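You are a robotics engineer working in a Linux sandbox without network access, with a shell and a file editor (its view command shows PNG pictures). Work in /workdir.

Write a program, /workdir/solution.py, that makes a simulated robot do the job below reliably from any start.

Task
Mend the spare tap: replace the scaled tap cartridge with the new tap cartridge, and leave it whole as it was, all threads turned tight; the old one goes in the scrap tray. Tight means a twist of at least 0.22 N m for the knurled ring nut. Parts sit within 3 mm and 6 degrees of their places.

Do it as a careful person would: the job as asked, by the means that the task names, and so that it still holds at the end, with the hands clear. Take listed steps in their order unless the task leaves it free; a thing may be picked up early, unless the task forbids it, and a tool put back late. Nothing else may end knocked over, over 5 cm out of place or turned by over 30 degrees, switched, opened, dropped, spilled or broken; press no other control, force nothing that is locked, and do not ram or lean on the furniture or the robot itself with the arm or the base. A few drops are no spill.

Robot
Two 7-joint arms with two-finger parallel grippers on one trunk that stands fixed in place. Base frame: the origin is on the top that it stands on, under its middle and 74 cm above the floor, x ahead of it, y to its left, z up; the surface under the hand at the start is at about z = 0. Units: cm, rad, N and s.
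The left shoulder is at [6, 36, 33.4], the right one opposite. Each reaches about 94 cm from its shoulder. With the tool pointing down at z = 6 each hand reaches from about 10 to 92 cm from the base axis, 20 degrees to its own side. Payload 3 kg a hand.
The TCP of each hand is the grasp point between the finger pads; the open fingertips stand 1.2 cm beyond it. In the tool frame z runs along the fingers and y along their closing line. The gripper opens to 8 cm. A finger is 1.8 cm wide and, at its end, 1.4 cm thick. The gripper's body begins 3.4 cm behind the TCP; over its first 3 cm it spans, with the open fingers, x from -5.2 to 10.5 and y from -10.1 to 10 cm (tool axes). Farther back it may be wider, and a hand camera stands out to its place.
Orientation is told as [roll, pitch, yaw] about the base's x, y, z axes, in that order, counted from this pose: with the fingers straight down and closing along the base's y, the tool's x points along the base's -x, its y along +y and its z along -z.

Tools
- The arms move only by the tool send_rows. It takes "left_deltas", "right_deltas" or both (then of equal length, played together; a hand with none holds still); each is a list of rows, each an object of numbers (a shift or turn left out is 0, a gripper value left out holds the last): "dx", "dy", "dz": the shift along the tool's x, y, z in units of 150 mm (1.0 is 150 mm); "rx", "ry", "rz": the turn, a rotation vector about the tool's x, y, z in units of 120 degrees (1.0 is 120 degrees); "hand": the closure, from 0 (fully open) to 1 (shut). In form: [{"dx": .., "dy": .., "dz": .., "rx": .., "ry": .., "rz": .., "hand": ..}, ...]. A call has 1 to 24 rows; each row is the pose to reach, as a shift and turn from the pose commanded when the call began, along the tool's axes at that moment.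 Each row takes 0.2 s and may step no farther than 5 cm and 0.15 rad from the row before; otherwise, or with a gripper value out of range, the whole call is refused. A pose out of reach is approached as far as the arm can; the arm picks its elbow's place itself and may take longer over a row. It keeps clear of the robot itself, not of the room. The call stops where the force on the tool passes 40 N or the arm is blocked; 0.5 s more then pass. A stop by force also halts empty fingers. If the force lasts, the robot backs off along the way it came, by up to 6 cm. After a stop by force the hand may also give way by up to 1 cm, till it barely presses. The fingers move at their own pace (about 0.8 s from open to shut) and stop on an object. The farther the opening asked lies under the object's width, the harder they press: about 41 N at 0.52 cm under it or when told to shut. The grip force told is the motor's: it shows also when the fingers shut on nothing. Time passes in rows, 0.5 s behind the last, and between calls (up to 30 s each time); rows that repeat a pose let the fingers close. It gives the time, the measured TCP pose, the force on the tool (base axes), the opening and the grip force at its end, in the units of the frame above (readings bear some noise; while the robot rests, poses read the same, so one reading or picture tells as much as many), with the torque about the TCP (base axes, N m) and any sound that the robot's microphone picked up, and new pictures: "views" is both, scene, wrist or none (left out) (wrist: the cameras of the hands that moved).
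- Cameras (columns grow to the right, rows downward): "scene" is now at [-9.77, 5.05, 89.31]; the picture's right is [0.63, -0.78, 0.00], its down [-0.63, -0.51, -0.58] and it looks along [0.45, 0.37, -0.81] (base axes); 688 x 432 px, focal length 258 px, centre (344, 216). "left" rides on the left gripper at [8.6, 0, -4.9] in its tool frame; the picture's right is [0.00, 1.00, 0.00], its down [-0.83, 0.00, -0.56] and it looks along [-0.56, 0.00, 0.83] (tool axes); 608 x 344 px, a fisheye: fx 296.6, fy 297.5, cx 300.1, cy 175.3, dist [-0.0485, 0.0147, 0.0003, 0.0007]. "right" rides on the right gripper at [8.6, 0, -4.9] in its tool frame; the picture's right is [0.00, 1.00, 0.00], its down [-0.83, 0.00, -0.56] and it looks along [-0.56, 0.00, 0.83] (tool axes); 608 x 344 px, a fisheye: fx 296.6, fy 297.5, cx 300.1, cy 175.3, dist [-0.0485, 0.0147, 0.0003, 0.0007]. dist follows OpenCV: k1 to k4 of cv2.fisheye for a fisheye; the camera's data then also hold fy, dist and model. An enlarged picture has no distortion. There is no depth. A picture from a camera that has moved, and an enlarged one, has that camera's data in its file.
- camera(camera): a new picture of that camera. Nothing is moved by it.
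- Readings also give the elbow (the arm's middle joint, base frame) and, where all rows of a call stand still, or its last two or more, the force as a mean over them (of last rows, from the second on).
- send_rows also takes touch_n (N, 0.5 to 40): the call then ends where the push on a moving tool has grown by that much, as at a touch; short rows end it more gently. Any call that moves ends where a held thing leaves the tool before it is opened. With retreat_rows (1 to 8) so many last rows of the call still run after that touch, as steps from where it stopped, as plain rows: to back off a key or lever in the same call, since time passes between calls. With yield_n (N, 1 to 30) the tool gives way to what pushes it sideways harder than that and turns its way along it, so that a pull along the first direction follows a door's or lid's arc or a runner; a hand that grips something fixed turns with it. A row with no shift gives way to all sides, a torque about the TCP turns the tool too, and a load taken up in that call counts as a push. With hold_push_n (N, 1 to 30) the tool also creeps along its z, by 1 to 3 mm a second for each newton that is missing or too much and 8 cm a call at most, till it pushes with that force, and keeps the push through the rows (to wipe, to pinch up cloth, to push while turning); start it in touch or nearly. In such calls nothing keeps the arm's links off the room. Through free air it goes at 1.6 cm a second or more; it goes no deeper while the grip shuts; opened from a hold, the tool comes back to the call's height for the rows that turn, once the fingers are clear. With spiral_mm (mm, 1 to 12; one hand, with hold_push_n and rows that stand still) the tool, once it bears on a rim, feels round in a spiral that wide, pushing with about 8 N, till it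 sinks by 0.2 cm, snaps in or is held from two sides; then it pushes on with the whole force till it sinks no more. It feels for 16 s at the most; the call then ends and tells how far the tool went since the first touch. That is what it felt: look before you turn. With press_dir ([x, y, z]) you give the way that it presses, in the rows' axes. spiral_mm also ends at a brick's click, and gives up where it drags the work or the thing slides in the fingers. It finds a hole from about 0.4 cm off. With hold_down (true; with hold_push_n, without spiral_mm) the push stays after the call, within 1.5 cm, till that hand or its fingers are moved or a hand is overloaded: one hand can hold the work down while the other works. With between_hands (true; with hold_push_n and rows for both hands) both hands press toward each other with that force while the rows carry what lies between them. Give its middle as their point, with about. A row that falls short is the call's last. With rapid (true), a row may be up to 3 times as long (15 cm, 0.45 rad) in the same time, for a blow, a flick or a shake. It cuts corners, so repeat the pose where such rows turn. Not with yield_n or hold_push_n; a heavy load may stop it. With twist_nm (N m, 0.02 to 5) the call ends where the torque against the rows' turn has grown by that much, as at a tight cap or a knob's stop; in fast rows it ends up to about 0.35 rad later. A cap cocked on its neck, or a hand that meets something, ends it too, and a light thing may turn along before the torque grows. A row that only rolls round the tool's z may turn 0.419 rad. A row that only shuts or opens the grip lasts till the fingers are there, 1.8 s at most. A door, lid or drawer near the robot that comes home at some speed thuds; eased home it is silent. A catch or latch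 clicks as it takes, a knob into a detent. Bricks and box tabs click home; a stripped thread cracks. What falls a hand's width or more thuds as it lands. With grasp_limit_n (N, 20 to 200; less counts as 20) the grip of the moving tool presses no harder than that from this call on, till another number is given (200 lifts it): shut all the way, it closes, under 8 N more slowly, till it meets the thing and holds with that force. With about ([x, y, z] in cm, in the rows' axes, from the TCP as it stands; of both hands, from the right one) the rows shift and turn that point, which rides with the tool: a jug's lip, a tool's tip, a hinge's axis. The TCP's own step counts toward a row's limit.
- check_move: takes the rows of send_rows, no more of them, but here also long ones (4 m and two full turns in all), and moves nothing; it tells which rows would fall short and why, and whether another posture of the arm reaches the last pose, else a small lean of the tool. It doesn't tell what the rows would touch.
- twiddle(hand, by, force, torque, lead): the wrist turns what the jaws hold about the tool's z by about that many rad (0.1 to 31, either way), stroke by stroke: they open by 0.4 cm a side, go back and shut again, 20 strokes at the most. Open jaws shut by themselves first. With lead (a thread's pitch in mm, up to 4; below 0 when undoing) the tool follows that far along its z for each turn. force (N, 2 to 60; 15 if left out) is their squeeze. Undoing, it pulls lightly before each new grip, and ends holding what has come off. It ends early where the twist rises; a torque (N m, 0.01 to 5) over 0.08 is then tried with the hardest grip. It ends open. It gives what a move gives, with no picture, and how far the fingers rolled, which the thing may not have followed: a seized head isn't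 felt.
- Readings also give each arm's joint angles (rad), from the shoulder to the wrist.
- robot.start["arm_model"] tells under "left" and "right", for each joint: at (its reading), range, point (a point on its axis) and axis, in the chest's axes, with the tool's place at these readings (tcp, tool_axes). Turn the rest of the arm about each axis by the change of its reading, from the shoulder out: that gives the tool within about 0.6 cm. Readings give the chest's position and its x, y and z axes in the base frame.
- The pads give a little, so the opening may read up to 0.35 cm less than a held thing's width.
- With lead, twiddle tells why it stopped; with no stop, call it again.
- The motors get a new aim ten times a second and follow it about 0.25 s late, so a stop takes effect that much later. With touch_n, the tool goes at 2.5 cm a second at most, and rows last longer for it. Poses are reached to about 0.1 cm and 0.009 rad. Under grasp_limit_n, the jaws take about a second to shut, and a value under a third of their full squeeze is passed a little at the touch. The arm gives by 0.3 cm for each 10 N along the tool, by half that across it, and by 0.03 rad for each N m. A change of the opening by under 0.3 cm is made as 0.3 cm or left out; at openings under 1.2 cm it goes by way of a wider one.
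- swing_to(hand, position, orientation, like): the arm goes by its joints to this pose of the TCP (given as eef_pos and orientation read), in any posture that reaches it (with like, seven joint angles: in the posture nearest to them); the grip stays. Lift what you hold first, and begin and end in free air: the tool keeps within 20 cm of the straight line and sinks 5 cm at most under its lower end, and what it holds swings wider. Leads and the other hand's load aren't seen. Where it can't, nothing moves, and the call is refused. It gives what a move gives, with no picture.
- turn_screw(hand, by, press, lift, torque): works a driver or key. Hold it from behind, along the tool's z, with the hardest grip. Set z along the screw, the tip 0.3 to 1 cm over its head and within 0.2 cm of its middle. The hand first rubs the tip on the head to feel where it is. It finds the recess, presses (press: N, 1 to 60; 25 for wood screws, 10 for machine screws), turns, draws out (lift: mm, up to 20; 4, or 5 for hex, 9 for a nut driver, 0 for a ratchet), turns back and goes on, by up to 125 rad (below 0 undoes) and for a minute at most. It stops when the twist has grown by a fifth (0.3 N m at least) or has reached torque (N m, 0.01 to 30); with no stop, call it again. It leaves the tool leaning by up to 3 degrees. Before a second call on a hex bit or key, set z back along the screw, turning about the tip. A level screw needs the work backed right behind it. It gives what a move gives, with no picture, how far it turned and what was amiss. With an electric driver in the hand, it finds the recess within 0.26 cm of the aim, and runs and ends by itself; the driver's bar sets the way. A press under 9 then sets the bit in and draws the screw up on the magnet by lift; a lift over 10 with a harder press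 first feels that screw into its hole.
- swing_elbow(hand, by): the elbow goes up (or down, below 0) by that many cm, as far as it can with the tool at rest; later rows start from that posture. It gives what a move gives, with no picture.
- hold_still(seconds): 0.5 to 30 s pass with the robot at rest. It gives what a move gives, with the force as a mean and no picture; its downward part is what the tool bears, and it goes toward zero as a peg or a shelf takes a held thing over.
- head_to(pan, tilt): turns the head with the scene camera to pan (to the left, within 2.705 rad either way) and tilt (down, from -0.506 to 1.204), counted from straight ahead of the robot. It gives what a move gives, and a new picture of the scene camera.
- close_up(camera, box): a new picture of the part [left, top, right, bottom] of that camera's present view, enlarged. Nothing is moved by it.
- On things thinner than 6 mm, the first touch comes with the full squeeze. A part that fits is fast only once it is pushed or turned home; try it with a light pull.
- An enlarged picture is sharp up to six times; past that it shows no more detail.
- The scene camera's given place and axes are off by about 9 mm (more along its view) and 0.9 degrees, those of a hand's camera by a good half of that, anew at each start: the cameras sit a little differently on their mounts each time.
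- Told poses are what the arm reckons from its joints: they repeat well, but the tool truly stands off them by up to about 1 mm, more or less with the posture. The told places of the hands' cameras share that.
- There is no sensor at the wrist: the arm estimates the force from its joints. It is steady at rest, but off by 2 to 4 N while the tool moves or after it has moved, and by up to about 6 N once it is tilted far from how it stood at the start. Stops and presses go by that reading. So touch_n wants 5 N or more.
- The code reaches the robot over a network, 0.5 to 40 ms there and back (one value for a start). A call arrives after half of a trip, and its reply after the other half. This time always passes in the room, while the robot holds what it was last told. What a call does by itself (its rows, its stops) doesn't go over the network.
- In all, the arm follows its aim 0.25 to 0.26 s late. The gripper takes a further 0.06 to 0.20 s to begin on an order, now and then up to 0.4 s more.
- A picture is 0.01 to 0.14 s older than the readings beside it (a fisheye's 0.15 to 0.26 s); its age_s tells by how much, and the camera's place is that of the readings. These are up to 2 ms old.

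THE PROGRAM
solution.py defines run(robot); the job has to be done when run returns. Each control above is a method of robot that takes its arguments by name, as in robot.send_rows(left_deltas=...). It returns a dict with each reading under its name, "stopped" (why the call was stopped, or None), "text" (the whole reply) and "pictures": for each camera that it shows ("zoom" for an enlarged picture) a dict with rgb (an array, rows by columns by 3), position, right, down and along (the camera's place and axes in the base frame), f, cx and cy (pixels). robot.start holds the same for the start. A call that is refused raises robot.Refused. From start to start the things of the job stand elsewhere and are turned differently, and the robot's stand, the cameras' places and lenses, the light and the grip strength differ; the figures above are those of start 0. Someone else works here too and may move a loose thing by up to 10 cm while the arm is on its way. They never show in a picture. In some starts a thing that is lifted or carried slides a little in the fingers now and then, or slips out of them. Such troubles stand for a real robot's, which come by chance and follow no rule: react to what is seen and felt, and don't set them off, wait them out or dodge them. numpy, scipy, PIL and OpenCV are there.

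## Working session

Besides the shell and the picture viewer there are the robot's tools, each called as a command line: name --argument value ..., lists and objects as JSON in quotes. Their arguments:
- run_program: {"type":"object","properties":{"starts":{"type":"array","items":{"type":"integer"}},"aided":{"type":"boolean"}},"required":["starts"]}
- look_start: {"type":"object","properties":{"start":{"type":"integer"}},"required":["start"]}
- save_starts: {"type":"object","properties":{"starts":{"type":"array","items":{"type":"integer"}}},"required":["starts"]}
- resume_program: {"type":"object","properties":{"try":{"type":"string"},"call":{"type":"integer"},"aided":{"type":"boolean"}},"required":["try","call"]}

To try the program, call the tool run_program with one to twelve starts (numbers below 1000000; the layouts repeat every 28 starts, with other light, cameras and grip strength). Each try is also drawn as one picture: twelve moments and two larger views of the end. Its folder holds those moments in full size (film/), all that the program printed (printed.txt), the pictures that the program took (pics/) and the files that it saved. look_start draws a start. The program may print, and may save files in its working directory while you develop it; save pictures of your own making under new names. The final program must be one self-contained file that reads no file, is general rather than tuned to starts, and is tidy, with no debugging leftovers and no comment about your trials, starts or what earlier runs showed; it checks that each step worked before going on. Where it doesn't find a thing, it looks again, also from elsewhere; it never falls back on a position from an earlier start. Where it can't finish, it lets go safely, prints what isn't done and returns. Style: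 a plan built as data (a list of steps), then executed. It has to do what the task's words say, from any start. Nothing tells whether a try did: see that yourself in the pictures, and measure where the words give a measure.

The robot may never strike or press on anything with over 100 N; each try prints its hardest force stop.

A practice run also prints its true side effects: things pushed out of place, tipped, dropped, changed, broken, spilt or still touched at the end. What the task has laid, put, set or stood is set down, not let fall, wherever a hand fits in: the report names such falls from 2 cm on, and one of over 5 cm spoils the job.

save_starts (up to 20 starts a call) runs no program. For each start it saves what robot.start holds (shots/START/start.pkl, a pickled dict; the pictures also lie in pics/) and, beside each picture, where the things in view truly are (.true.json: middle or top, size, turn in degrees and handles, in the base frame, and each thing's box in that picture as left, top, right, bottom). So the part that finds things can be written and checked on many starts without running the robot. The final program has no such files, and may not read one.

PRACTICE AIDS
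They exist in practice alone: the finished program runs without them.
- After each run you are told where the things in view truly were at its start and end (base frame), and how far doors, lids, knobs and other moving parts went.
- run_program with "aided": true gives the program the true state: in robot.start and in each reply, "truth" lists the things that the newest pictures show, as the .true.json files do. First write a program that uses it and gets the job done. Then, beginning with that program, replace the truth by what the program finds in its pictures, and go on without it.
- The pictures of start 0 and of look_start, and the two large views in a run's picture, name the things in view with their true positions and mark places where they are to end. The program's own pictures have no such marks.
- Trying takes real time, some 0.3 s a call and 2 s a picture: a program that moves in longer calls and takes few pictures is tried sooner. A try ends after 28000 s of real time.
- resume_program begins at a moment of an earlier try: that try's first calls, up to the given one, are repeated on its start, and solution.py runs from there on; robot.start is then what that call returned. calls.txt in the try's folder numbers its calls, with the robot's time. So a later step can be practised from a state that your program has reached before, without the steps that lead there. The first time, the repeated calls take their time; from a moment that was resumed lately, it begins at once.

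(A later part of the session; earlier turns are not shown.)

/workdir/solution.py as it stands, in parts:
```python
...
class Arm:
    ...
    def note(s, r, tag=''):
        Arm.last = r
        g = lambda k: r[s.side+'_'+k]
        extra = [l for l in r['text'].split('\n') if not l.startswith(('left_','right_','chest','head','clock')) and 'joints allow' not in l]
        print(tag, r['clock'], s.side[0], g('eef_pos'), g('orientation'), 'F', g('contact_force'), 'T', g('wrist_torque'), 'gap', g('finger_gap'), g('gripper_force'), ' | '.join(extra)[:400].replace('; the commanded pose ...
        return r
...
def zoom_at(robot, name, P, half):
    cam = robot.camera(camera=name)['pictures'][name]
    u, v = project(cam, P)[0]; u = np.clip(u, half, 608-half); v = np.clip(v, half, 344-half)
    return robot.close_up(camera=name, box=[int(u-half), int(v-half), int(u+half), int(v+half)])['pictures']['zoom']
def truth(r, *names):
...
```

```bash
mkdir -p /workdir/src && cd /workdir && cat > src/a_base.py <<'E'
"""Mend the spare tap: take off handle, dome and ring nut, swap the cartridge, put all back.

Poses are 4 x 4 matrices in the base frame, in cm. A part's frame has its origin under its axis,
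z up and x along its lever or key. A hand's frame has its origin at the TCP, z up toward the wrist,
y along the closing line, and the camera on the side of -x.
"""
from collections import namedtuple

import cv2
import numpy as np
from numpy.linalg import inv, norm
from scipy.optimize import least_squares
from scipy.spatial.transform import Rotation

PI = np.pi


class Setback(Exception):
    """A step went wrong in a way that a new try may mend."""


class Failure(Exception):
    """The job cannot be finished."""


# ---------------------------------------------------------------- poses

def rotation(vector):
    return Rotation.from_rotvec(vector).as_matrix()


def pose(at=(0, 0, 0), yaw=0.0, lean=(0, 0)):
    """A frame turned by yaw about the vertical, then leant by a level rotation vector."""
    frame = np.eye(4)
    frame[:3, :3] = rotation([lean[0], lean[1], 0]) @ rotation([0, 0, yaw])
    frame[:3, 3] = at
    return frame


def lean_of(frame):
    up = frame[:3, 2]
    side = np.hypot(up[0], up[1])
    if side < 1e-9:
        return np.array([0.0 if up[2] > 0 else PI, 0.0])
    return np.array([-up[1], up[0]]) * np.arctan2(side, up[2]) / side


def yaw_of(frame):
    level = pose(lean=-lean_of(frame)) @ frame
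    return np.arctan2(level[1, 0], level[0, 0])


def tilt_of(frame):
    return norm(lean_of(frame))


def place_of(frame):
    return frame[:3, 3]


def raised(frame, by):
    return pose((0, 0, by)) @ frame


def pitched(angle):
    return pose(lean=(0, angle))


def wrap(angle):
    return (angle + PI) % (2 * PI) - PI


def carry(frame, points):
    return np.asarray(points, float) @ frame[:3, :3].T + frame[:3, 3]


def grid(*axes):
    return np.stack(np.meshgrid(*axes, indexing='ij'), -1).reshape(-1, len(axes))


def span(reach, step):
    """Evenly spaced values from -reach to reach, with 0 among them."""
    count = int(np.ceil(reach / step - 1e-9))
    return np.linspace(-reach, reach, 2 * count + 1)


E
cat > src/b_hand.py <<'E'
# ---------------------------------------------------------------- the hands

class Link:
    """The robot with its newest readings."""

    def __init__(self, robot):
        self.robot = robot
        self.reading = robot.start

    def call(self, name, **arguments):
        try:
            reply = getattr(self.robot, name)(**arguments)
        except self.robot.Refused as refusal:
            raise Setback(f'{name} was refused: {refusal}') from None
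        if 'left_eef_pos' in reply:
            self.reading = reply
        return reply


class Hand:
    """One arm, moved in base-frame poses. `aim` follows the pose that it was last told."""

    FLIP = np.array([-1.0, 1.0, -1.0])      # between the hand's frame and the tool's axes
    CAMERA = np.array([[0, 0.8268, 0.5625, -8.6], [1, 0, 0, 0], [0, 0.5625, -0.8268, 4.9], [0, 0, 0, 1]])
    WRIST_MARGIN = 0.45

    def __init__(self, link, side):
        self.link, self.side = link, side
        start = link.robot.start
        model = start['arm_model'][side]
        self.shoulder = np.add(model['point'][0], start['chest position'])[:2]
        self.wrist_range = np.array(model['range'][6])
        self.sense = 1 if side == 'left' else -1        # wrist angle gained for each rad of yaw
        self.lens = start['pictures'][side]
        self.mount = np.eye(4)                          # the camera's offset from its told place
        self.calibrated = False
        self.offset = np.zeros(3)                       # from the told TCP to the pictures' frame
        self.offset = place_of(told_frame(self.lens) @ inv(self.CAMERA)) - place_of(self.pose)
        self.aim = self.pose

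    def read(self, name):
        return np.array(self.link.reading[f'{self.side}_{name}'], float)

    @property
    def pose(self):
        frame = pose(self.read('eef_pos') + self.offset)
        frame[:3, :3] = Rotation.from_euler('xyz', self.read('orientation')).as_matrix()
        return frame

    @property
    def gap(self):
        return float(self.read('finger_gap'))

    @property
    def wrist(self):
        return self.read('joint angles')[6]

    def bearing(self, frame):
        """Direction from the shoulder to the wrist when the hand has this pose."""
        x, y = carry(frame, [0, 0, 20.7])[:2] - self.shoulder
        return np.arctan2(y, x)

    def wrist_at(self, goal):
        """The wrist angle to expect at a pose, taken the way round that suits the joint's range."""
        turn = yaw_of(goal) - self.bearing(goal) - yaw_of(self.aim) + self.bearing(self.aim)
        middle = self.wrist_range.mean()
        return middle + wrap(self.wrist + self.sense * turn - middle)

    def wrist_room(self, goal):
        angle = self.wrist_at(goal)
        return min(angle - self.wrist_range[0], self.wrist_range[1] - angle)

    def route(self, goals, step=4.0, turn_step=0.125):
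        """Poses along straight lines through the goals."""
        poses, start = [], self.aim
        for goal in goals:
            turn = (self.sense * (self.wrist_at(goal) - self.wrist_at(start))
                    + self.bearing(goal) - self.bearing(start))
            shift, lean = place_of(goal) - place_of(start), lean_of(goal) - lean_of(start)
            count = max(1, int(np.ceil(max(norm(shift) / step, np.hypot(turn, norm(lean)) / turn_step))))
            poses += [pose(place_of(start) + part * shift, yaw_of(start) + part * turn, lean_of(start) + part * lean)
                      for part in np.arange(1, count + 1) / count]
            start = goal
        return poses

    def rows(self, poses):
        rows, turn = [], np.zeros(3)
        for frame in poses:
            change = inv(self.aim) @ frame
            least = Rotation.from_matrix(change[:3, :3]).as_rotvec()
            whole = 2 * PI * least / max(norm(least), 1e-9)
            turn = min((least, least - whole, least + whole), key=lambda other: norm(other - turn))
            values = np.r_[place_of(change) * self.FLIP / 15, turn * self.FLIP / np.radians(120)]
            rows.append(dict(zip(('dx', 'dy', 'dz', 'rx', 'ry', 'rz'), map(float, values))))
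        return rows

    def reaches(self, *goals):
        if min(self.wrist_room(goal) for goal in goals) < 0.2:
            return False
        rows = self.rows(self.route(goals, 60.0, 0.8))
        reply = self.link.call('check_move', **{self.side + '_deltas': rows})
        return 'every row is in reach' in reply['text']

    def play(self, poses, closure=None, **options):
        """Run through the poses. The reply gains 'short': whether the hand ended off its way."""
        for first in range(0, len(poses), 24):
            batch = poses[first:first + 24]
            rows = self.rows(batch)
            if closure is not None:
                rows = [dict(row, hand=float(closure)) for row in rows]
            reply = self.link.call('send_rows', **{self.side + '_deltas': rows}, **options)
            short = bool(reply['stopped']) or norm(place_of(self.pose) - place_of(batch[-1])) > 1.0
            self.aim = self.pose if short or 'hold_push_n' in options else batch[-1]
            if short:
                break
        return dict(reply, short=short)

    def move(self, *goals, step=4.0, **options):
        """A move that is meant to touch nothing."""
        reply = self.play(self.route(goals, step), **options)
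        if reply['short']:
            raise Setback(f"the {self.side} hand was held up: {reply['stopped'] or 'out of reach'}")

    def roll(self, angle, rise=0.0, step=0.4, **options):
        """Turn about the hand's own axis, anticlockwise from above."""
        count = max(1, int(np.ceil(abs(angle) / step)))
        parts = np.arange(1, count + 1) / count
        return self.play([self.aim @ pose((0, 0, rise * part), angle * part) for part in parts], **options)

    def open(self, gap=8.0):
        if abs(self.gap - gap) > 0.25:
            self.play([self.aim], closure=np.clip(1 - gap / 8, 0, 1))

    def shut(self, force=200):
        self.play([self.aim], closure=1, grasp_limit_n=force)

    def rest(self):
        self.link.call('hold_still', seconds=0.5)

    def view(self):
        """A whole picture of the hand's camera."""
        return View(self.link.call('camera', camera=self.side)['pictures'][self.side], self.mount)

    def zoom(self, point, radius):
        """An enlarged picture of a ball round a point."""
        eye = View(self.lens)
        eye.frame = self.pose @ self.CAMERA @ self.mount
        height, width = self.lens['rgb'].shape[:2]
        half = int(np.clip(eye.f * radius / norm(point - place_of(eye.frame)), 50, height // 2 - 1))
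        u, v = np.clip(eye.project(point), half, [width - half, height - half]).astype(int).tolist()
        reply = self.link.call('close_up', camera=self.side, box=[u - half, v - half, u + half, v + half])
        return View(reply['pictures']['zoom'], self.mount)


E
cat > src/c_view.py <<'E'
# ---------------------------------------------------------------- pictures

def told_frame(picture):
    frame = pose(picture['position'])
    axes = np.stack([picture['right'], picture['down'], picture['along']], 1)
    frame[:3, :3] = Rotation.from_matrix(axes).as_matrix()
    return frame


class View:
    """A picture with its camera."""

    def __init__(self, picture, mount=np.eye(4)):
        self.rgb = np.asarray(picture['rgb'], np.uint8)
        self.told = told_frame(picture)
        self.frame = self.told @ mount
        self.f = picture['f']
        self.focal = np.array([picture['f'], picture.get('fy', picture['f'])])
        self.centre = np.array([picture['cx'], picture['cy']])
        self.bend = picture['dist'] if picture.get('model') == 'fisheye' else None

    def project(self, points):
        local = (points - place_of(self.frame)) @ self.frame[:3, :3]
        if self.bend is None:
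            return local[..., :2] / np.maximum(local[..., 2:], 1e-3) * self.focal + self.centre
        off = np.hypot(local[..., :1], local[..., 1:2]) + 1e-9
        angle = np.arctan2(off, local[..., 2:])
        angle = angle * np.polyval([*self.bend[::-1], 1], angle * angle)
        return local[..., :2] * angle / off * self.focal + self.centre


E
cat > src/d_room.py <<'E'
# ---------------------------------------------------------------- room for the hand

class Block:
    """An obstacle: a rounded rectangle in plan, solid from the table up to its top."""

    def __init__(self, frame, half, radius, top):
        self.back = inv(pose((*place_of(frame)[:2], 0), yaw_of(frame)))
        self.half, self.radius, self.top = np.array(half, float), radius, top

    def beside(self, points):
        over = np.abs(carry(self.back, points)[..., :2]) - self.half
        return norm(np.maximum(over, 0), axis=-1) + np.minimum(over.max(-1), 0) - self.radius

    def distance(self, points):
        side, above = self.beside(points), points[..., 2] - self.top
        return np.hypot(np.maximum(side, 0), np.maximum(above, 0)) + np.minimum(np.maximum(side, above), 0)


def clearance(blocks, points):
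    return min((block.distance(points).min() for block in blocks), default=99.0)


def slab(xs, ys, z, step=1.0):
    return grid(*[np.linspace(a, b, int(np.ceil(abs(b - a) / step)) + 1) for a, b in (xs, ys)], [z])


HAND_BODY = np.concatenate([
    slab((-3.2, 3.2), (-10.1, 10.1), 3.4, 1.3),         # the gripper's body
    slab((3.2, 5.2), (-2.2, 2.2), 3.4),                 # the box on its back
    slab((-11.5, -3.2), (-2.2, 2.2), 3.6, 1.3),         # the camera
    slab((-8.0, 8.0), (-8.0, 8.0), 11.0, 2.7)])         # the wrist


def finger_points(gap):
    inner = gap / 2
    one = np.concatenate([slab((-0.9, 0.9), (inner, inner + 1.4), -1.2, 0.9),
                          slab((-1.0, 1.0), (inner + 1.2, inner + 2.2), 1.0),
                          slab((-1.0, 1.0), (inner + 2.2, inner + 3.2), 2.4)])
    return np.concatenate([one, one * [1, -1, 1]])


def hand_points(gap):
    """Points all over the underside of a hand."""
    return np.concatenate([HAND_BODY, finger_points(gap)])


E
cat > dev/aided1.py <<'E'
import pickle, hashlib, traceback, time
Part = namedtuple('Part', 'name seat height radius grip width')
HANDLE = Part('tap handle', 13.4, 3.4, 2.1, 1.4, 4.16)
DOME = Part('dome cover', 11.2, 2.2, 2.35, 1.3, 4.67)
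NUT = Part('knurled ring nut', 10.4, 2.3, 1.95, 2.2, 3.76)
OLD = Part('scaled tap cartridge', 6.6, 8.4, 1.75, 7.35, 0.84)
NEW = OLD._replace(name='new tap cartridge')
LOG = []; T0 = time.time()
np.set_printoptions(precision=2, suppress=True, linewidth=200)

class DevLink(Link):
    truth = {}; tag = ''; n = 0; hands = {}
    def call(self, name, **a):
        r = Link.call(self, name, **a); self.n += 1
        for t in r.get('truth') or []: self.truth[t['name']] = dict(t, n=self.n)
        rec = {k: v for k, v in r.items() if k != 'pictures'}
        rec['pictures'] = {k: dict({a_: b for a_, b in p.items() if a_ != 'rgb'}, md5=hashlib.md5(np.ascontiguousarray(p['rgb']).tobytes()).hexdigest()) for k, p in (r.get('pictures') or {}).items()}
        LOG.append(dict(n=self.n, name=name, args=a, tag=self.tag, reply=rec, real=time.time() - T0, aim={s: h.aim for s, h in self.hands.items()}))
        return r

def true_pose(t):
    c = np.array(t.get('centre') or t['top'], float); y = np.radians(t['yaw'])
    if 'cartridge' in t['name']: d = y - PI/2; return pose(c - [0.175*np.cos(d), 0.175*np.sin(d), 4.2], d)
    if 'handle' in t['name']: d = y + PI; return pose(c - [3.33*np.cos(d), 3.33*np.sin(d), 1.7], d)
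    if 'top' in t: return pose([c[0], c[1], 0], y)
    return pose([c[0], c[1], c[2] - t['size'][2]/2], y)

class Job:
    def __init__(self, robot):
        self.link = DevLink(robot)
        for t in robot.start.get('truth') or []: self.link.truth[t['name']] = dict(t, n=0)
        self.left, self.right = Hand(self.link, 'left'), Hand(self.link, 'right')
        self.link.hands = dict(left=self.left, right=self.right)
        self.loose = {}; self.stack = [OLD, NUT, DOME, HANDLE]; self.tap = None; self.held = None; self.walls = []; self.tray = None
    def say(self, *a): print(f"{self.link.reading['clock']:.0f}s #{self.link.n}", *a)
    def tag(self, s): self.link.tag = s
    def tr(self, part): return self.link.truth[part if isinstance(part, str) else part.name]
    def brief(self, part):
        t = self.tr(part); return f"{t['name'][:9]} {t.get('centre') or t.get('top')} yaw {t['yaw']} tilt {t.get('tilt')}"
    def blocks_of(self, part, at):
        top = place_of(at)[2] + part.height
        out = [Block(at, (0, 0), part.radius, top)]
        if part is HANDLE: out.append(Block(at @ pose((5.3, 0, 0)), (3.4, 0.8), 0, top + 0.1))
        return out
    def obstacles(self, without=None):
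        out = list(self.walls)
        if self.tap is not None:
            out += [Block(self.tap, (4.5, 4.5), 0, 2.1), Block(self.tap, (1.2, 6.6), 0, 0.6), Block(self.tap, (0, 0), 2.4, 11.2), Block(self.tap @ pose((7, 0, 0)), (7, 0), 1.2, 10.6)]
            for p in self.stack:
                if p is not without: out += self.blocks_of(p, raised(self.tap, p.seat))
        if self.tray is not None: out.append(Block(self.tray, (6.8, 5.0), 0, 2.3))
        for p, at in self.loose.items():
            if p is not without: out += self.blocks_of(p, at)
        return out
    def load_points(self, part, grasp):
        a = np.linspace(0, 2*PI, 12, endpoint=False)
        pts = np.stack([part.radius*np.cos(a), part.radius*np.sin(a), 0*a], 1)
        if part is HANDLE: pts = np.concatenate([pts, slab((2, 8.7), (-0.8, 0.8), 1.8)])
        return carry(grasp, pts)
    def way(self, hand, goal):
        pts = hand_points(hand.gap)
        if self.held: pts = np.concatenate([pts, self.load_points(*self.held)])
        blocks = self.obstacles()
        z0, z1 = place_of(hand.aim)[2], place_of(goal)[2]
        for z in np.arange(max(z0, z1), 46, 1.5):
            up, over = raised(hand.aim, z - z0), raised(goal, z - z1)
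            poses = hand.route([up, over], 2.0, 0.2)
            poses = [p for p in poses if abs(p[2, 3] - z) < 1e-6]
            if clearance(blocks, np.concatenate([carry(p, pts) for p in poses])) > 1.8: break
        return [up, over, goal]
    def travel(self, hand, goal):
        hand.move(*self.way(hand, goal))
    def overview(self, hand, x, y, yaw=0.0, z=50):
        cam = pose((x, y, z), yaw) @ pitched(0.55) @ pose((8.6, 0, -4.9))
        hand.move(cam); hand.rest(); return hand.view()
    def survey(self):
        self.tag('survey')
        self.left.move(raised(self.left.aim, 46 - self.left.aim[2, 3]), pose((22, 72, 46), -0.6))
        self.link.call('camera', camera='scene')
        self.right.move(raised(self.right.aim, 44 - self.right.aim[2, 3]))
        self.overview(self.right, 33, 15); self.overview(self.right, 33, 36)
        self.link.call('close_up', camera='right', box=[134, 2, 474, 342])
        self.tap = pose((*self.tr(DOME)['centre'][:2], 0), PI/2)
        self.loose[NEW] = true_pose(self.tr(NEW)); self.tray = true_pose(self.tr('scrap tray'))
        lf = min((t for r in LOG for t in r['reply'].get('truth') or [] if t['name'] == 'leaflet'), key=lambda t: norm(np.array(t['centre'][:2]) - place_of(self.tap)[:2]))
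        f = pose((*lf['centre'][:2], 0), np.radians(lf['yaw']) + PI/2)
        self.walls = [Block(f @ pose((-9.65 + 10 + 0.6*z, 0, 0)), (10, 21), 0, z + 3) for z in range(0, 26, 3)]
        self.say('survey', self.brief(DOME), self.brief(NEW), self.brief('scrap tray'))
    def calibrate(self):
        self.tag('calibrate'); top = carry(self.tap, (0, 0, 16))
        for z, yaw in [(32, -1.2), (22, -1.2), (22, 1.9), (32, 1.9), (22, 0)]:
            self.travel(self.right, self.tap @ pose((0, 0, z), yaw)); self.right.rest(); self.right.zoom(top, 3.0 if z < 30 else 5)
    def grasps(self, part, at, collar=False):
        if collar: opts = [(5.4, y, a) for a in (0, 0.35, -0.35, 0.6, -0.6) for y in np.arange(12)*PI/6]
        elif part is HANDLE: opts = [(part.grip, y, 0) for y in (0, 0.3, -0.3, 0.6, -0.6)]
        elif part.width < 1: opts = [(part.grip, y, a) for a in (0, 0.25, -0.25) for y in np.arange(4)*PI/2]
        else: opts = [(part.grip, y, 0) for y in np.arange(12)*PI/6]
        return [at @ pose((0, 0, h), y) @ pitched(a) for h, y, a in opts]
    def choose(self, hand, part, at, collar=False):
        blocks = self.obstacles(part); pts = hand_points((2.1 if collar else part.width) + 1.8)
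        rated = []
        for g in self.grasps(part, at, collar):
            c = clearance(blocks, carry(g, pts))
            if c > 0.5 and hand.wrist_room(g) > 0.3:
                pref = abs(wrap(yaw_of(g) - yaw_of(at))) * 5 if part is HANDLE else 0.2*abs(hand.wrist_at(g) - hand.wrist)
                rated.append((pref + 3*tilt_of(g) - min(c, 2), len(rated), g))
        for _, _, g in sorted(rated)[:14]:
            if hand.reaches(*self.way(hand, raised(g, 8)), g): return g
    def look(self, hand, part):
        self.tag('look ' + part.name); hand.rest(); hand.view()
        at = self.loose[part]; hand.zoom(carry(at, (0, 0, part.height/2)), 5.5 if part.height > 5 or part is HANDLE else 4)
        new = true_pose(self.tr(part)); moved = norm(place_of(new) - place_of(at))
        if moved > 0.4 or self.tr(part)['tilt'] > 5: self.say('MOVED', round(moved, 1), self.brief(part), 'was', place_of(at), round(np.degrees(yaw_of(at))))
        if self.tr(part)['tilt'] > 10: raise Failure('lying')
        self.loose[part] = new; return moved
    def inhand(self, hand):
        part, grasp = self.held
        self.tag('inhand ' + part.name); hand.rest(); hand.zoom(carry(hand.pose @ grasp, (0, 0, part.height/2)), 4.2)
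        new = inv(hand.pose) @ true_pose(self.tr(part)); d = place_of(new) - place_of(grasp)
        if norm(d) > 0.2 or self.tr(part)['tilt'] > 3: self.say('SLID', d, self.brief(part), 'gap', hand.gap)
        if norm(d) > 3: raise Setback('lost')
        if norm(d) > 0.15: grasp = grasp.copy(); grasp[:3, 3] += d*[1, 0, 1]; self.held = part, grasp
    def clamp(self, hand, part, at, g, width):
        hand.open(width + 1.8); self.tag('grasp ' + part.name)
        hand.move(g, step=1.0, touch_n=9); hand.shut()
        if abs(hand.gap - width) > 0.3: self.say('bad gap', hand.gap); hand.open(width + 2); hand.move(raised(g, 8)); raise Setback('missed')
        grasp = inv(hand.pose) @ at; grasp[1, 3] = 0
        self.held = part, grasp
    def pick(self, part, hand=None, collar=False):
        hand = hand or self.right
        for _ in range(4):
            at = self.loose[part]
            g = self.choose(hand, part, at, collar)
            if g is None: return False
            self.tag('approach'); self.travel(hand, raised(g, 8))
            if self.look(hand, part) < 0.4: break
        g = self.loose[part] @ inv(at) @ g if part.width < 1 and not collar or part is HANDLE else pose(place_of(self.loose[part]) - place_of(at)) @ g
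        self.clamp(hand, part, self.loose[part], g, 2.1 if collar else part.width)
        del self.loose[part]; self.tag('lift')
        hand.move(raised(g, 4), step=2); self.inhand(hand)
        return True
    def spot(self, hand, centre=None, yaws=None):
        part, grasp = self.held; blocks = self.obstacles(); pts = hand_points(hand.gap + 2.0)
        foot = self.load_points(part, np.eye(4)) * [1, 1, 0]
        cands = carry(self.tap, grid(np.arange(-17, 26, 1.5), np.arange(-12, 11, 1.5), [0]))
        d = norm(cands - (carry(self.tap, (-4, 0, 0)) if centre is None else centre), axis=1)
        for need in (2.5, 1.5, 0.8):
            tries = 0
            for c in cands[np.argsort(d)]:
                if min(b.beside(c) for b in blocks) < part.radius + need: continue
                for y in sorted(np.arange(12)*PI/6 if yaws is None else yaws, key=lambda y: abs(hand.wrist_at(pose(c, y) @ inv(grasp)) + 0.5)):
                    at = pose(c, y); g = at @ inv(grasp)
                    if hand.wrist_room(g) < 0.5 or min(b.beside(carry(at, foot)).min() for b in blocks) < need: continue
                    if clearance(blocks, carry(g, pts)) < need*0.7: continue
                    tries += 1
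                    if hand.reaches(*self.way(hand, raised(g, 4)), g): return at
                    if tries % 2 == 0: break
                if tries > 12: break
        raise Failure('no spot')
    def put(self, hand, at):
        part = self.held[0]
        self.tag('carry'); self.travel(hand, raised(at @ inv(self.held[1]), 3 + (2 if at[2, 3] > 0.2 else 0))); self.inhand(hand)
        self.tag('put'); g = at @ inv(self.held[1])
        r = hand.play(hand.route([raised(g, -0.15)], 1.0), touch_n=6)
        at = hand.pose @ self.held[1]
        if abs(hand.pose[2, 3] - g[2, 3]) > 0.3: self.say('put height off', hand.pose[2, 3] - g[2, 3], r['stopped'])
        hand.open(hand.gap + 2.0); self.held = None; self.loose[part] = at
        hand.move(raised(hand.aim, 8)); self.look(hand, part)
        self.say('put', self.brief(part), 'meant', place_of(at))
    def take_off(self, part):
        hand = self.right; at = raised(self.tap, part.seat)
        if part is OLD: at = at @ pose(yaw=PI/2)
        g = self.tap @ pose((0, 0, part.seat + part.grip))
        self.tag('approach'); self.travel(hand, raised(g, 7)); hand.rest(); self.tag('mounted ' + part.name); hand.zoom(carry(at, (0, 0, part.height - 1)), 3.5)
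        self.clamp(hand, part, at, g, part.width)
        if part is NUT: self.unscrew(); self.held = part, inv(hand.aim) @ raised(at, hand.aim[2, 3] - part.seat - part.grip); self.held = part, pose((0, 0, -part.grip))
        self.tag('lift'); rise = (15.0 if part is not OLD else 11.2) - part.seat
        hand.move(raised(hand.aim, rise + 1.0), step=1.0); self.stack.remove(part)
        self.inhand(hand)
    def stroke(self, way, force=200, **kw):
        hand = self.right; lo, hi = hand.wrist_range + [0.45, -0.45]
        a, b = (hi, lo) if way > 0 else (lo, hi)
        hand.open(NUT.width + 1.2); hand.roll(hand.sense*(a - hand.wrist)); hand.shut(force)
        ang = hand.sense*(b - hand.wrist)
        r = hand.roll(ang, 0.15*ang/2/PI, **kw)
        return r, ang
    def unscrew(self):
        hand = self.right; total = 0; self.tag('unscrew')
        for i in range(8):
            r, ang = self.stroke(1); total += ang
            if r['short']: self.say('stroke short', r['stopped'])
            if total > 14:
                start = hand.aim; r = hand.play(hand.route([raised(start, 0.6)], 0.2), touch_n=8)
                self.say('unscrewed', round(total, 1), 'pull', r['short'], hand.read('contact_force'), self.brief(NUT))
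                if not r['short']: return
                hand.move(start)
        raise Failure('nut stuck')
    def park(self, part):
        self.put(self.right, self.spot(self.right))
    def scrap(self):
        hand = self.right; self.tag('tray'); hand.view()
        old = self.tray; self.tray = true_pose(self.tr('scrap tray'))
        if norm(place_of(old) - place_of(self.tray)) > 0.4: self.say('TRAY MOVED', self.brief('scrap tray'))
        tray, self.tray = self.tray, None; blocks = self.obstacles(); self.tray = tray
        grasp = self.held[1]; pts = hand_points(3.0); rated = []
        for c in grid([-3, -1.5, 0, 1.5, 3], [-1.5, 0, 1.5], [0.4]):
            for y in np.arange(12)*PI/6:
                at = tray @ pose(c, y); g = at @ inv(grasp)
                room = min(clearance(blocks, carry(g, pts)), clearance(blocks, carry(g, self.load_points(*self.held))))
                if room > 0.6 and hand.wrist_room(g) > 0.4: rated.append((0.2*norm(c) - min(room, 2) + 0.1*abs(hand.wrist_at(g) - hand.wrist), len(rated), at))
        for _, _, at in sorted(rated)[:40]:
            g = at @ inv(grasp)
            if hand.reaches(*self.way(hand, raised(g, 5)), g): return self.put(hand, at)
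        raise Failure('tray out of reach')
    def fetch(self, part):
        for _ in range(3):
            if self.pick(part): return
            self.say('staging needed')
            if self.pick(part, self.right, True): hand = self.right
            else:
                self.travel(self.right, pose((42, -8, 40), 0.5))
                if not self.pick(part, self.left, True): raise Failure('cannot reach')
                hand = self.left
            self.put(hand, self.spot(hand, carry(self.tap, (-2, -9, 0)), np.arange(4)*PI/2))
            if hand is self.left: self.travel(hand, pose((22, 72, 46), -0.6))
        raise Failure('fetch')
    def fit(self, part):
        hand = self.right; at = raised(self.tap, part.seat + (0.45 if part is NUT else 0))
        if part is NEW: at = at @ pose(yaw=PI/2)
        if part in (NUT, DOME):
            g = at @ inv(self.held[1])
            want = hand.wrist_range[0] + 0.5 if part is NUT else -0.3
            at = at @ pose(yaw=hand.sense*(want - hand.wrist_at(g)))
        rise = (15.0 if part is not NEW else 11.2) - at[2, 3]
        self.tag('carry'); self.travel(hand, raised(at @ inv(self.held[1]), rise + 2.0)); self.inhand(hand)
        self.tag('fit'); g = at @ inv(self.held[1])
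        hand.move(raised(g, rise + 0.6), step=1.0); hand.rest(); e0 = place_of(hand.pose) - place_of(hand.aim)
        r = hand.play(hand.route([raised(g, -0.3)], 0.5), touch_n=6)
        e = place_of(hand.pose) - place_of(g)
        self.say('fit', part.name[:9], 'hover err', e0, 'end', e, r['short'], hand.read('contact_force'))
        if e[2] > 0.35:
            r = hand.play([hand.aim]*3, hold_push_n=8, spiral_mm=3)
            self.say('spiral', place_of(hand.pose) - place_of(g), r['text'].split('\n')[-1][:150])
        if part is DOME:
            r = hand.play([hand.aim]*4, hold_push_n=20); self.say('press', place_of(hand.pose) - place_of(g), 'snap' in r['text'])
        if part is NUT: self.screw()
        hand.open(hand.gap + 2.0); self.held = None; self.stack.append(part)
        hand.move(raised(hand.aim, 7)); hand.rest(); self.tag('mounted ' + part.name); hand.zoom(carry(at, (0, 0, part.height - 1)), 3.5)
        self.say('fitted', self.brief(part))
    def screw(self):
        hand = self.right; self.tag('screw'); axis = place_of(hand.aim)[:2].copy()
        ang = hand.sense*(hand.wrist_range[1] - 0.45 - hand.wrist)
        r = hand.roll(ang, hold_push_n=6, step=0.3); total = -ang
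        self.say('started', round(total, 1), r['stopped'], place_of(hand.pose), hand.read('contact_force'), hand.read('wrist_torque'))
        for i in range(5):
            r, ang = self.stroke(-1, 20, twist_nm=0.35); total -= ang
            self.say('run', round(total, 1), bool(r['stopped']), hand.gap, hand.read('gripper_force'), hand.read('wrist_torque')[2], place_of(hand.pose))
            if r['stopped'] or total > 21: break
        hand.open(NUT.width + 1.2); hand.roll(hand.sense*(-2.5 - hand.wrist)); t0 = hand.read('wrist_torque')[2]; hand.shut()
        hand.zoom(place_of(hand.pose), 4); self.say('before tight', self.brief(NUT), t0)
        for i in range(4):
            y0 = yaw_of(hand.pose); r = hand.roll(-1.0, step=0.042, twist_nm=0.45)
            self.say('tight', round(wrap(yaw_of(hand.pose) - y0), 2), bool(r['stopped']), hand.gap, hand.read('wrist_torque')[2])
            if r['stopped']: break
        hand.zoom(place_of(hand.pose), 4); self.say('tight', self.brief(NUT))
    def again(self, part, *steps):
        for attempt in range(3):
            try:
                for s in steps: s()
                return
            except Setback as e:
                hand = self.left if self.left.gap < 3 or self.left.aim[1, 3] < 65 else self.right
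                self.say('SETBACK', e, self.link.tag, place_of(hand.pose), hand.gap, self.link.reading['text'].split('\n')[-1][:200])
                self.tag('setback'); hand.view(); hand.rest(); hand.rest(); hand.view(); self.link.call('camera', camera='scene'); self.say(self.brief(part))
                t = self.tr(part)
                if t['foot_top_z'][0] > 0.6 or t['tilt'] > 10: raise Failure('no recovery')
                self.held = None; self.loose[part] = true_pose(t); hand.open()
                if part in self.stack: self.stack.remove(part)
                if steps[-1].__name__ == 'fit_': steps = steps
                elif part is OLD: steps = (lambda: self.fetch(part), self.scrap)
                else: return
        raise Failure('too many')
    def run(self):
        self.survey(); self.calibrate()
        for p in (HANDLE, DOME, NUT): self.again(p, lambda: self.take_off(p), lambda: self.park(p))
        self.again(OLD, lambda: self.take_off(OLD), self.scrap)
        self.tag('bore'); self.travel(self.right, self.tap @ pose((0, 0, 18))); self.right.rest(); self.right.zoom(carry(self.tap, (0, 0, 11.2)), 3.2)
        for p in (NEW, NUT, DOME, HANDLE):
            def fit_(): self.fit(p)
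            self.again(p, lambda: self.fetch(p), fit_)
        self.tag('end'); self.travel(self.right, pose((38, 0, 40), 0.8)); self.say('done')

def run(robot):
    job = Job(robot)
    try: job.run()
    except Exception: print(traceback.format_exc()[-700:])
    print('real', round(time.time() - T0))
    pickle.dump(LOG, open('log.pkl', 'wb'))
E
cat src/a_base.py src/c_view.py src/b_hand.py src/d_room.py dev/aided1.py > solution.py; python3 -c "
import solution as s, pickle, numpy as np
st=pickle.load(open('shots/0/start.pkl','rb'))
print(st['arm_model']['right']['point'][:2])
class R: start=st
h=s.Hand(s.Link(R),'right'); print(h.offset,h.shoulder, (h.pose@h.CAMERA).round(3), s.told_frame(h.lens).round(3))
print(h.rows(h.route([s.pose((35,25,30),4.5)],60,0.8)))
print((s.pose((0,0,0))@s.pitched(0.55)@h.CAMERA).round(2))
"
```

```text
[[6.0, -36.0, 0.0], [6.0, -36.0, 0.0]]
[ 0.   -0.08  0.  ] [  6.01 -36.  ] [[ 0.    0.83  0.56 39.61]
 [ 1.    0.    0.    5.3 ]
 [ 0.    0.56 -0.83 49.69]
 [ 0.    0.    0.    1.  ]] [[-0.    0.83  0.56 39.61]
 [ 1.    0.    0.    5.29]
 [-0.    0.56 -0.83 49.69]
 [ 0.    0.    0.    1.  ]]
[{'dx': 0.14678199915560175, 'dy': 0.2189094898026833, 'dz': 0.1643413169986393, 'rx': -0.0, 'ry': 0.0, 'rz': -0.3580986219567646}, {'dx': 0.2935639983112035, 'dy': 0.4378189796053665, 'dz': 0.3286826339972786, 'rx': -0.0, 'ry': 0.0, 'rz': -0.7161972439135289}, {'dx': 0.44034599746680525, 'dy': 0.6567284694080497, 'dz': 0.4930239509959179, 'rx': -0.0, 'ry': 0.0, 'rz': -1.0742958658702935}, {'dx': 0.5871279966224066, 'dy': 0.875637959210733, 'dz': 0.6573652679945572, 'rx': -0.0, 'ry': 0.0, 'rz': -1.4323944878270582}, {'dx': 0.7339099957780083, 'dy': 1.0945474490134162, 'dz': 0.8217065849931965, 'rx': -0.0, 'ry': 0.0, 'rz': -1.7904931097838224}, {'dx':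 0.8806919949336101, 'dy': 1.3134569388160995, 'dz': 0.9860479019918358, 'rx': -0.0, 'ry': 0.0, 'rz': -2.1485917317405874}]
[[ 0.    1.    0.05 -4.77]
 [ 1.    0.    0.    0.  ]
 [ 0.    0.05 -1.    8.67]
 [ 0.    0.    0.    1.  ]]
```

run_program --starts '[1,17]' --aided true

```text
start 1: the program ran to its end; ended at 8 s after 7 calls; force stops 0; side effects: none; picture: runs/017_start1/film.png
truly, at the start (base frame, cm): new tap cartridge middle [24.5, 35.3, 4.2], turned -129.0 degrees; tap handle middle [35.5, 28.9, 15.0], turned -90.0 degrees; dome cover middle [35.5, 25.5, 12.3], turned -90.0 degrees; scrap tray top [23.6, 15.0, 0.4], turned -15.0 degrees; pump unit middle [52.5, -9.5, 7.6], turned -90.0 degrees; leaflet middle [53.8, 30.1, 13.3], turned -103.0 degrees; turned pump stand middle [52.5, -9.5, 5.0], turned -90.0 degrees; filter housing middle [39.1, 69.0, 6.9], turned -90.0 degrees; filter housing middle [30.3, 69.0, 6.9], turned -90.0 degrees; soap flask middle [43.5, -11.5, 5.6], turned -90.0 degrees; filter housing middle [21.5, 69.0, 6.9], turned -90.0 degrees
truly, at the end (base frame, cm): new tap cartridge middle [24.5, 35.3, 4.2], turned -129.0 degrees; tap handle middle [35.5, 28.9, 15.0], turned -90.0 degrees; dome cover middle [35.5, 25.5, 12.3], turned -90.0 degrees; scrap tray top [23.6, 15.0, 0.4], turned -15.0 degrees; leaflet middle [53.8, 30.1, 13.3], turned -103.0 degrees; filter housing middle [21.5, 69.0, 6.9], turned -90.0 degrees; filter housing middle [30.3, 69.0, 6.9], turned -90.0 degrees; filter housing middle [39.1, 69.0, 6.9], turned -90.0 degrees; pressure meter middle [14.0, 79.1, 2.7], turned -90.0 degrees; flush stopper middle [14.0, 73.9, 2.3], turned -90.0 degrees; scrap tray middle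 [23.6, 15.0, 1.1], turned -15.0 degrees
aceback (most recent call last):
  File "solution.py", line 612, in run
    try: job.run()
         ~~~~~~~^^
  File "solution.py", line 601, in run
    self.survey(); self.calibrate()
    ~~~~~~~~~~~^^
  File "solution.py", line 398, in survey
    self.overview(self.right, 33, 15); self.overview(self.right, 33, 36)
                                       ~~~~~~~~~~~~~^^^^^^^^^^^^^^^^^^^^
  File "solution.py", line 392, in overview
    hand.move(cam); hand.rest(); return hand.view()
    ~~~~~~~~~^^^^^
  File "solution.py", line 239, in move
    raise Setback(f"the {self.side} hand was held up: {reply['stopped'] or 'out of reach'}")
<run_path>.Setback: the right hand was held up: out of reach

real 8

start 17: the program ran to its end; ended at 8 s after 7 calls; force stops 0; side effects: none; picture: runs/017_start17/film.png
truly, at the start (base frame, cm): new tap cartridge middle [40.4, 59.6, 4.2], turned -153.0 degrees; tap handle middle [35.5, 38.9, 15.0], turned -90.0 degrees; dome cover middle [35.5, 35.5, 12.3], turned -90.0 degrees; scrap tray top [29.4, 21.1, 0.4], turned -31.0 degrees; pump unit middle [52.5, 0.5, 7.6], turned -90.0 degrees; soap flask middle [43.5, -1.5, 5.6], turned -90.0 degrees; turned pump stand middle [52.5, 0.5, 5.0], turned -90.0 degrees; rail bow middle [52.4, -21.0, 7.5], turned -90.0 degrees; leaflet middle [58.5, 32.1, 13.3], turned -100.0 degrees; filter housing middle [39.1, 79.0, 6.9], turned -90.0 degrees; filter housing middle [30.3, 79.0, 6.9], turned -90.0 degrees; pump collar middle [35.0, -3.0, 1.0], turned -90.0 degrees; filter housing middle [21.5, 79.0, 6.9], turned -90.0 degrees; leaflet middle [67.9, -19.5, 13.3], turned -90.0 degrees
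truly, at the end (base frame, cm): new tap cartridge middle [40.4, 59.6, 4.2], turned -153.0 degrees; tap handle middle [35.5, 38.9, 15.0], turned -90.0 degrees; dome cover middle [35.5, 35.5, 12.3], turned -90.0 degrees; scrap tray top [29.4, 21.1, 0.4], turned -31.0 degrees; filter housing middle [21.5, 79.0, 6.9], turned -90.0 degrees; leaflet middle [58.5, 32.1, 13.3], turned -100.0 degrees; filter housing middle [30.3, 79.0, 6.9], turned -90.0 degrees; scrap tray middle [29.4, 21.1, 1.1], turned -31.0 degrees; filter housing middle [39.1, 79.0, 6.9], turned -90.0 degrees; pump unit middle [52.5, 0.5, 7.6], turned -90.0 degrees; brush pot middle [28.5, 7.0, 2.4], turned -90.0 degrees
aceback (most recent call last):
  File "solution.py", line 612, in run
    try: job.run()
         ~~~~~~~^^
  File "solution.py", line 601, in run
    self.survey(); self.calibrate()
    ~~~~~~~~~~~^^
  File "solution.py", line 398, in survey
    self.overview(self.right, 33, 15); self.overview(self.right, 33, 36)
                                       ~~~~~~~~~~~~~^^^^^^^^^^^^^^^^^^^^
  File "solution.py", line 392, in overview
    hand.move(cam); hand.rest(); return hand.view()
    ~~~~~~~~~^^^^^
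  File "solution.py", line 239, in move
    raise Setback(f"the {self.side} hand was held up: {reply['stopped'] or 'out of reach'}")
<run_path>.Setback: the right hand was held up: out of reach

real 8
```

```bash
cd /workdir && python3 - <<'E'
s=open('dev/aided1.py').read()
s=s.replace("self.overview(self.right, 33, 15); self.overview(self.right, 33, 36)","self.overview(self.right, 33, 16, 4.1); self.overview(self.right, 35, 38, 4.3)")
open('dev/aided1.py','w').write(s)
E
cat > dev/mk.sh <<'E'
cd /workdir; cat src/a_base.py src/c_view.py src/b_hand.py src/d_room.py dev/aided1.py > solution.py
E
sh dev/mk.sh
```

```text
(no output)
```

run_program --starts '[1,17]' --aided true

```text
start 1: the program ran to its end; ended at 81 s after 111 calls; force stops 0; side effects: tap dome is still touched; picture: runs/018_start1/film.png
truly, at the start (base frame, cm): new tap cartridge middle [24.5, 35.3, 4.2], turned -129.0 degrees; tap handle middle [35.5, 28.9, 15.0], turned -90.0 degrees; dome cover middle [35.5, 25.5, 12.3], turned -90.0 degrees; scrap tray top [23.6, 15.0, 0.4], turned -15.0 degrees; pump unit middle [52.5, -9.5, 7.6], turned -90.0 degrees; leaflet middle [53.8, 30.1, 13.3], turned -103.0 degrees; turned pump stand middle [52.5, -9.5, 5.0], turned -90.0 degrees; filter housing middle [39.1, 69.0, 6.9], turned -90.0 degrees; filter housing middle [30.3, 69.0, 6.9], turned -90.0 degrees; soap flask middle [43.5, -11.5, 5.6], turned -90.0 degrees; filter housing middle [21.5, 69.0, 6.9], turned -90.0 degrees
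truly, at the end (base frame, cm): new tap cartridge middle [24.5, 35.3, 4.2], turned -129.0 degrees; tap handle middle [37.3, 8.3, 1.7], turned 180.0 degrees; knurled ring nut middle [35.5, 25.5, 11.5], turned -90.0 degrees; dome cover middle [35.4, 25.5, 17.2], turned -90.0 degrees; scaled tap cartridge middle [35.3, 25.5, 10.8], turned -90.0 degrees; scrap tray top [23.6, 15.0, 0.4], turned -15.0 degrees; leaflet middle [53.8, 30.1, 13.3], turned -103.0 degrees; scrap tray middle [23.6, 15.0, 1.1], turned -15.0 degrees; brush pot middle [28.5, -3.0, 2.4], turned -90.0 degrees; filter housing middle [21.5, 69.0, 6.9], turned -90.0 degrees; filter housing middle [30.3, 69.0, 6.9], turned -90.0 degrees; pump unit middle [52.5, -9.5, 7.6], turned -90.0 degrees; soap flask middle [43.5, -11.5, 5.6], turned -90.0 degrees; turned pump stand middle [52.5, -9.5, 5.0], turned -90.0 degrees; filter housing middle [39.1, 69.0, 6.9], turned -90.0 degrees; pump collar middle [35.0, -13.0, 1.0], turned -90.0 degrees
16s #11 survey dome cove [35.5, 25.5, 12.3] yaw -90.0 tilt 0 new tap c [24.5, 35.3, 4.2] yaw -129.0 tilt 0 scrap tra [23.6, 15.0, 0.4] yaw -15.0 tilt None
59s #55 SLID [ 0.18 -0.09  0.06] tap handl [37.5, 8.3, 4.7] yaw 180.0 tilt 3 gap 4.19
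64s #61 put tap handl [37.3, 8.3, 1.7] yaw 180.0 tilt 0 meant [34.08  8.46 -0.09]
lambda: self.take_off(p), lambda: self.park(p))
                                  ~~~~~~~~~~^^^^^^^^^^^^^^^^^^^^^^^^^^^^^^^^^^^^^^^^^^^^^^^^^^^
  File "solution.py", line 586, in again
    for s in steps: s()
                    ~^^
  File "solution.py", line 602, in <lambda>
    for p in (HANDLE, DOME, NUT): self.again(p, lambda: self.take_off(p), lambda: self.park(p))
                                                                                  ~~~~~~~~~^^^
  File "solution.py", line 516, in park
    self.put(self.right, self.spot(self.right))
                         ~~~~~~~~~^^^^^^^^^^^^
  File "solution.py", line 476, in spot
    raise Failure('no spot')
<run_path>.Failure: no spot

real 125

start 17: the program ran to its end; ended at 22 s after 13 calls; force stops 0; side effects: none; picture: runs/018_start17/film.png
truly, at the start (base frame, cm): new tap cartridge middle [40.4, 59.6, 4.2], turned -153.0 degrees; tap handle middle [35.5, 38.9, 15.0], turned -90.0 degrees; dome cover middle [35.5, 35.5, 12.3], turned -90.0 degrees; scrap tray top [29.4, 21.1, 0.4], turned -31.0 degrees; pump unit middle [52.5, 0.5, 7.6], turned -90.0 degrees; soap flask middle [43.5, -1.5, 5.6], turned -90.0 degrees; turned pump stand middle [52.5, 0.5, 5.0], turned -90.0 degrees; rail bow middle [52.4, -21.0, 7.5], turned -90.0 degrees; leaflet middle [58.5, 32.1, 13.3], turned -100.0 degrees; filter housing middle [39.1, 79.0, 6.9], turned -90.0 degrees; filter housing middle [30.3, 79.0, 6.9], turned -90.0 degrees; pump collar middle [35.0, -3.0, 1.0], turned -90.0 degrees; filter housing middle [21.5, 79.0, 6.9], turned -90.0 degrees; leaflet middle [67.9, -19.5, 13.3], turned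 -90.0 degrees
truly, at the end (base frame, cm): new tap cartridge middle [40.4, 59.6, 4.2], turned -153.0 degrees; tap handle middle [35.5, 38.9, 15.0], turned -90.0 degrees; dome cover middle [35.5, 35.5, 12.3], turned -90.0 degrees; scrap tray top [29.4, 21.1, 0.4], turned -31.0 degrees; filter housing middle [21.5, 79.0, 6.9], turned -90.0 degrees; filter housing middle [30.3, 79.0, 6.9], turned -90.0 degrees; leaflet middle [58.5, 32.1, 13.3], turned -100.0 degrees; filter housing middle [39.1, 79.0, 6.9], turned -90.0 degrees; scrap tray middle [29.4, 21.1, 1.1], turned -31.0 degrees
15s #11 survey dome cove [35.5, 35.5, 12.3] yaw -90.0 tilt 0 new tap c [40.4, 59.6, 4.2] yaw -153.0 tilt 0 scrap tra [29.4, 21.1, 1.1] yaw -31.0 tilt 0
12, in run
    try: job.run()
         ~~~~~~~^^
  File "solution.py", line 601, in run
    self.survey(); self.calibrate()
                   ~~~~~~~~~~~~~~^^
  File "solution.py", line 409, in calibrate
    self.travel(self.right, self.tap @ pose((0, 0, z), yaw)); self.right.rest(); self.right.zoom(top, 3.0 if z < 30 else 5)
    ~~~~~~~~~~~^^^^^^^^^^^^^^^^^^^^^^^^^^^^^^^^^^^^^^^^^^^^^
  File "solution.py", line 389, in travel
    hand.move(*self.way(hand, goal))
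    ~~~~~~~~~^^^^^^^^^^^^^^^^^^^^^^^
  File "solution.py", line 239, in move
    raise Setback(f"the {self.side} hand was held up: {reply['stopped'] or 'out of reach'}")
<run_path>.Setback: the right hand was held up: out of reach

real 25
```

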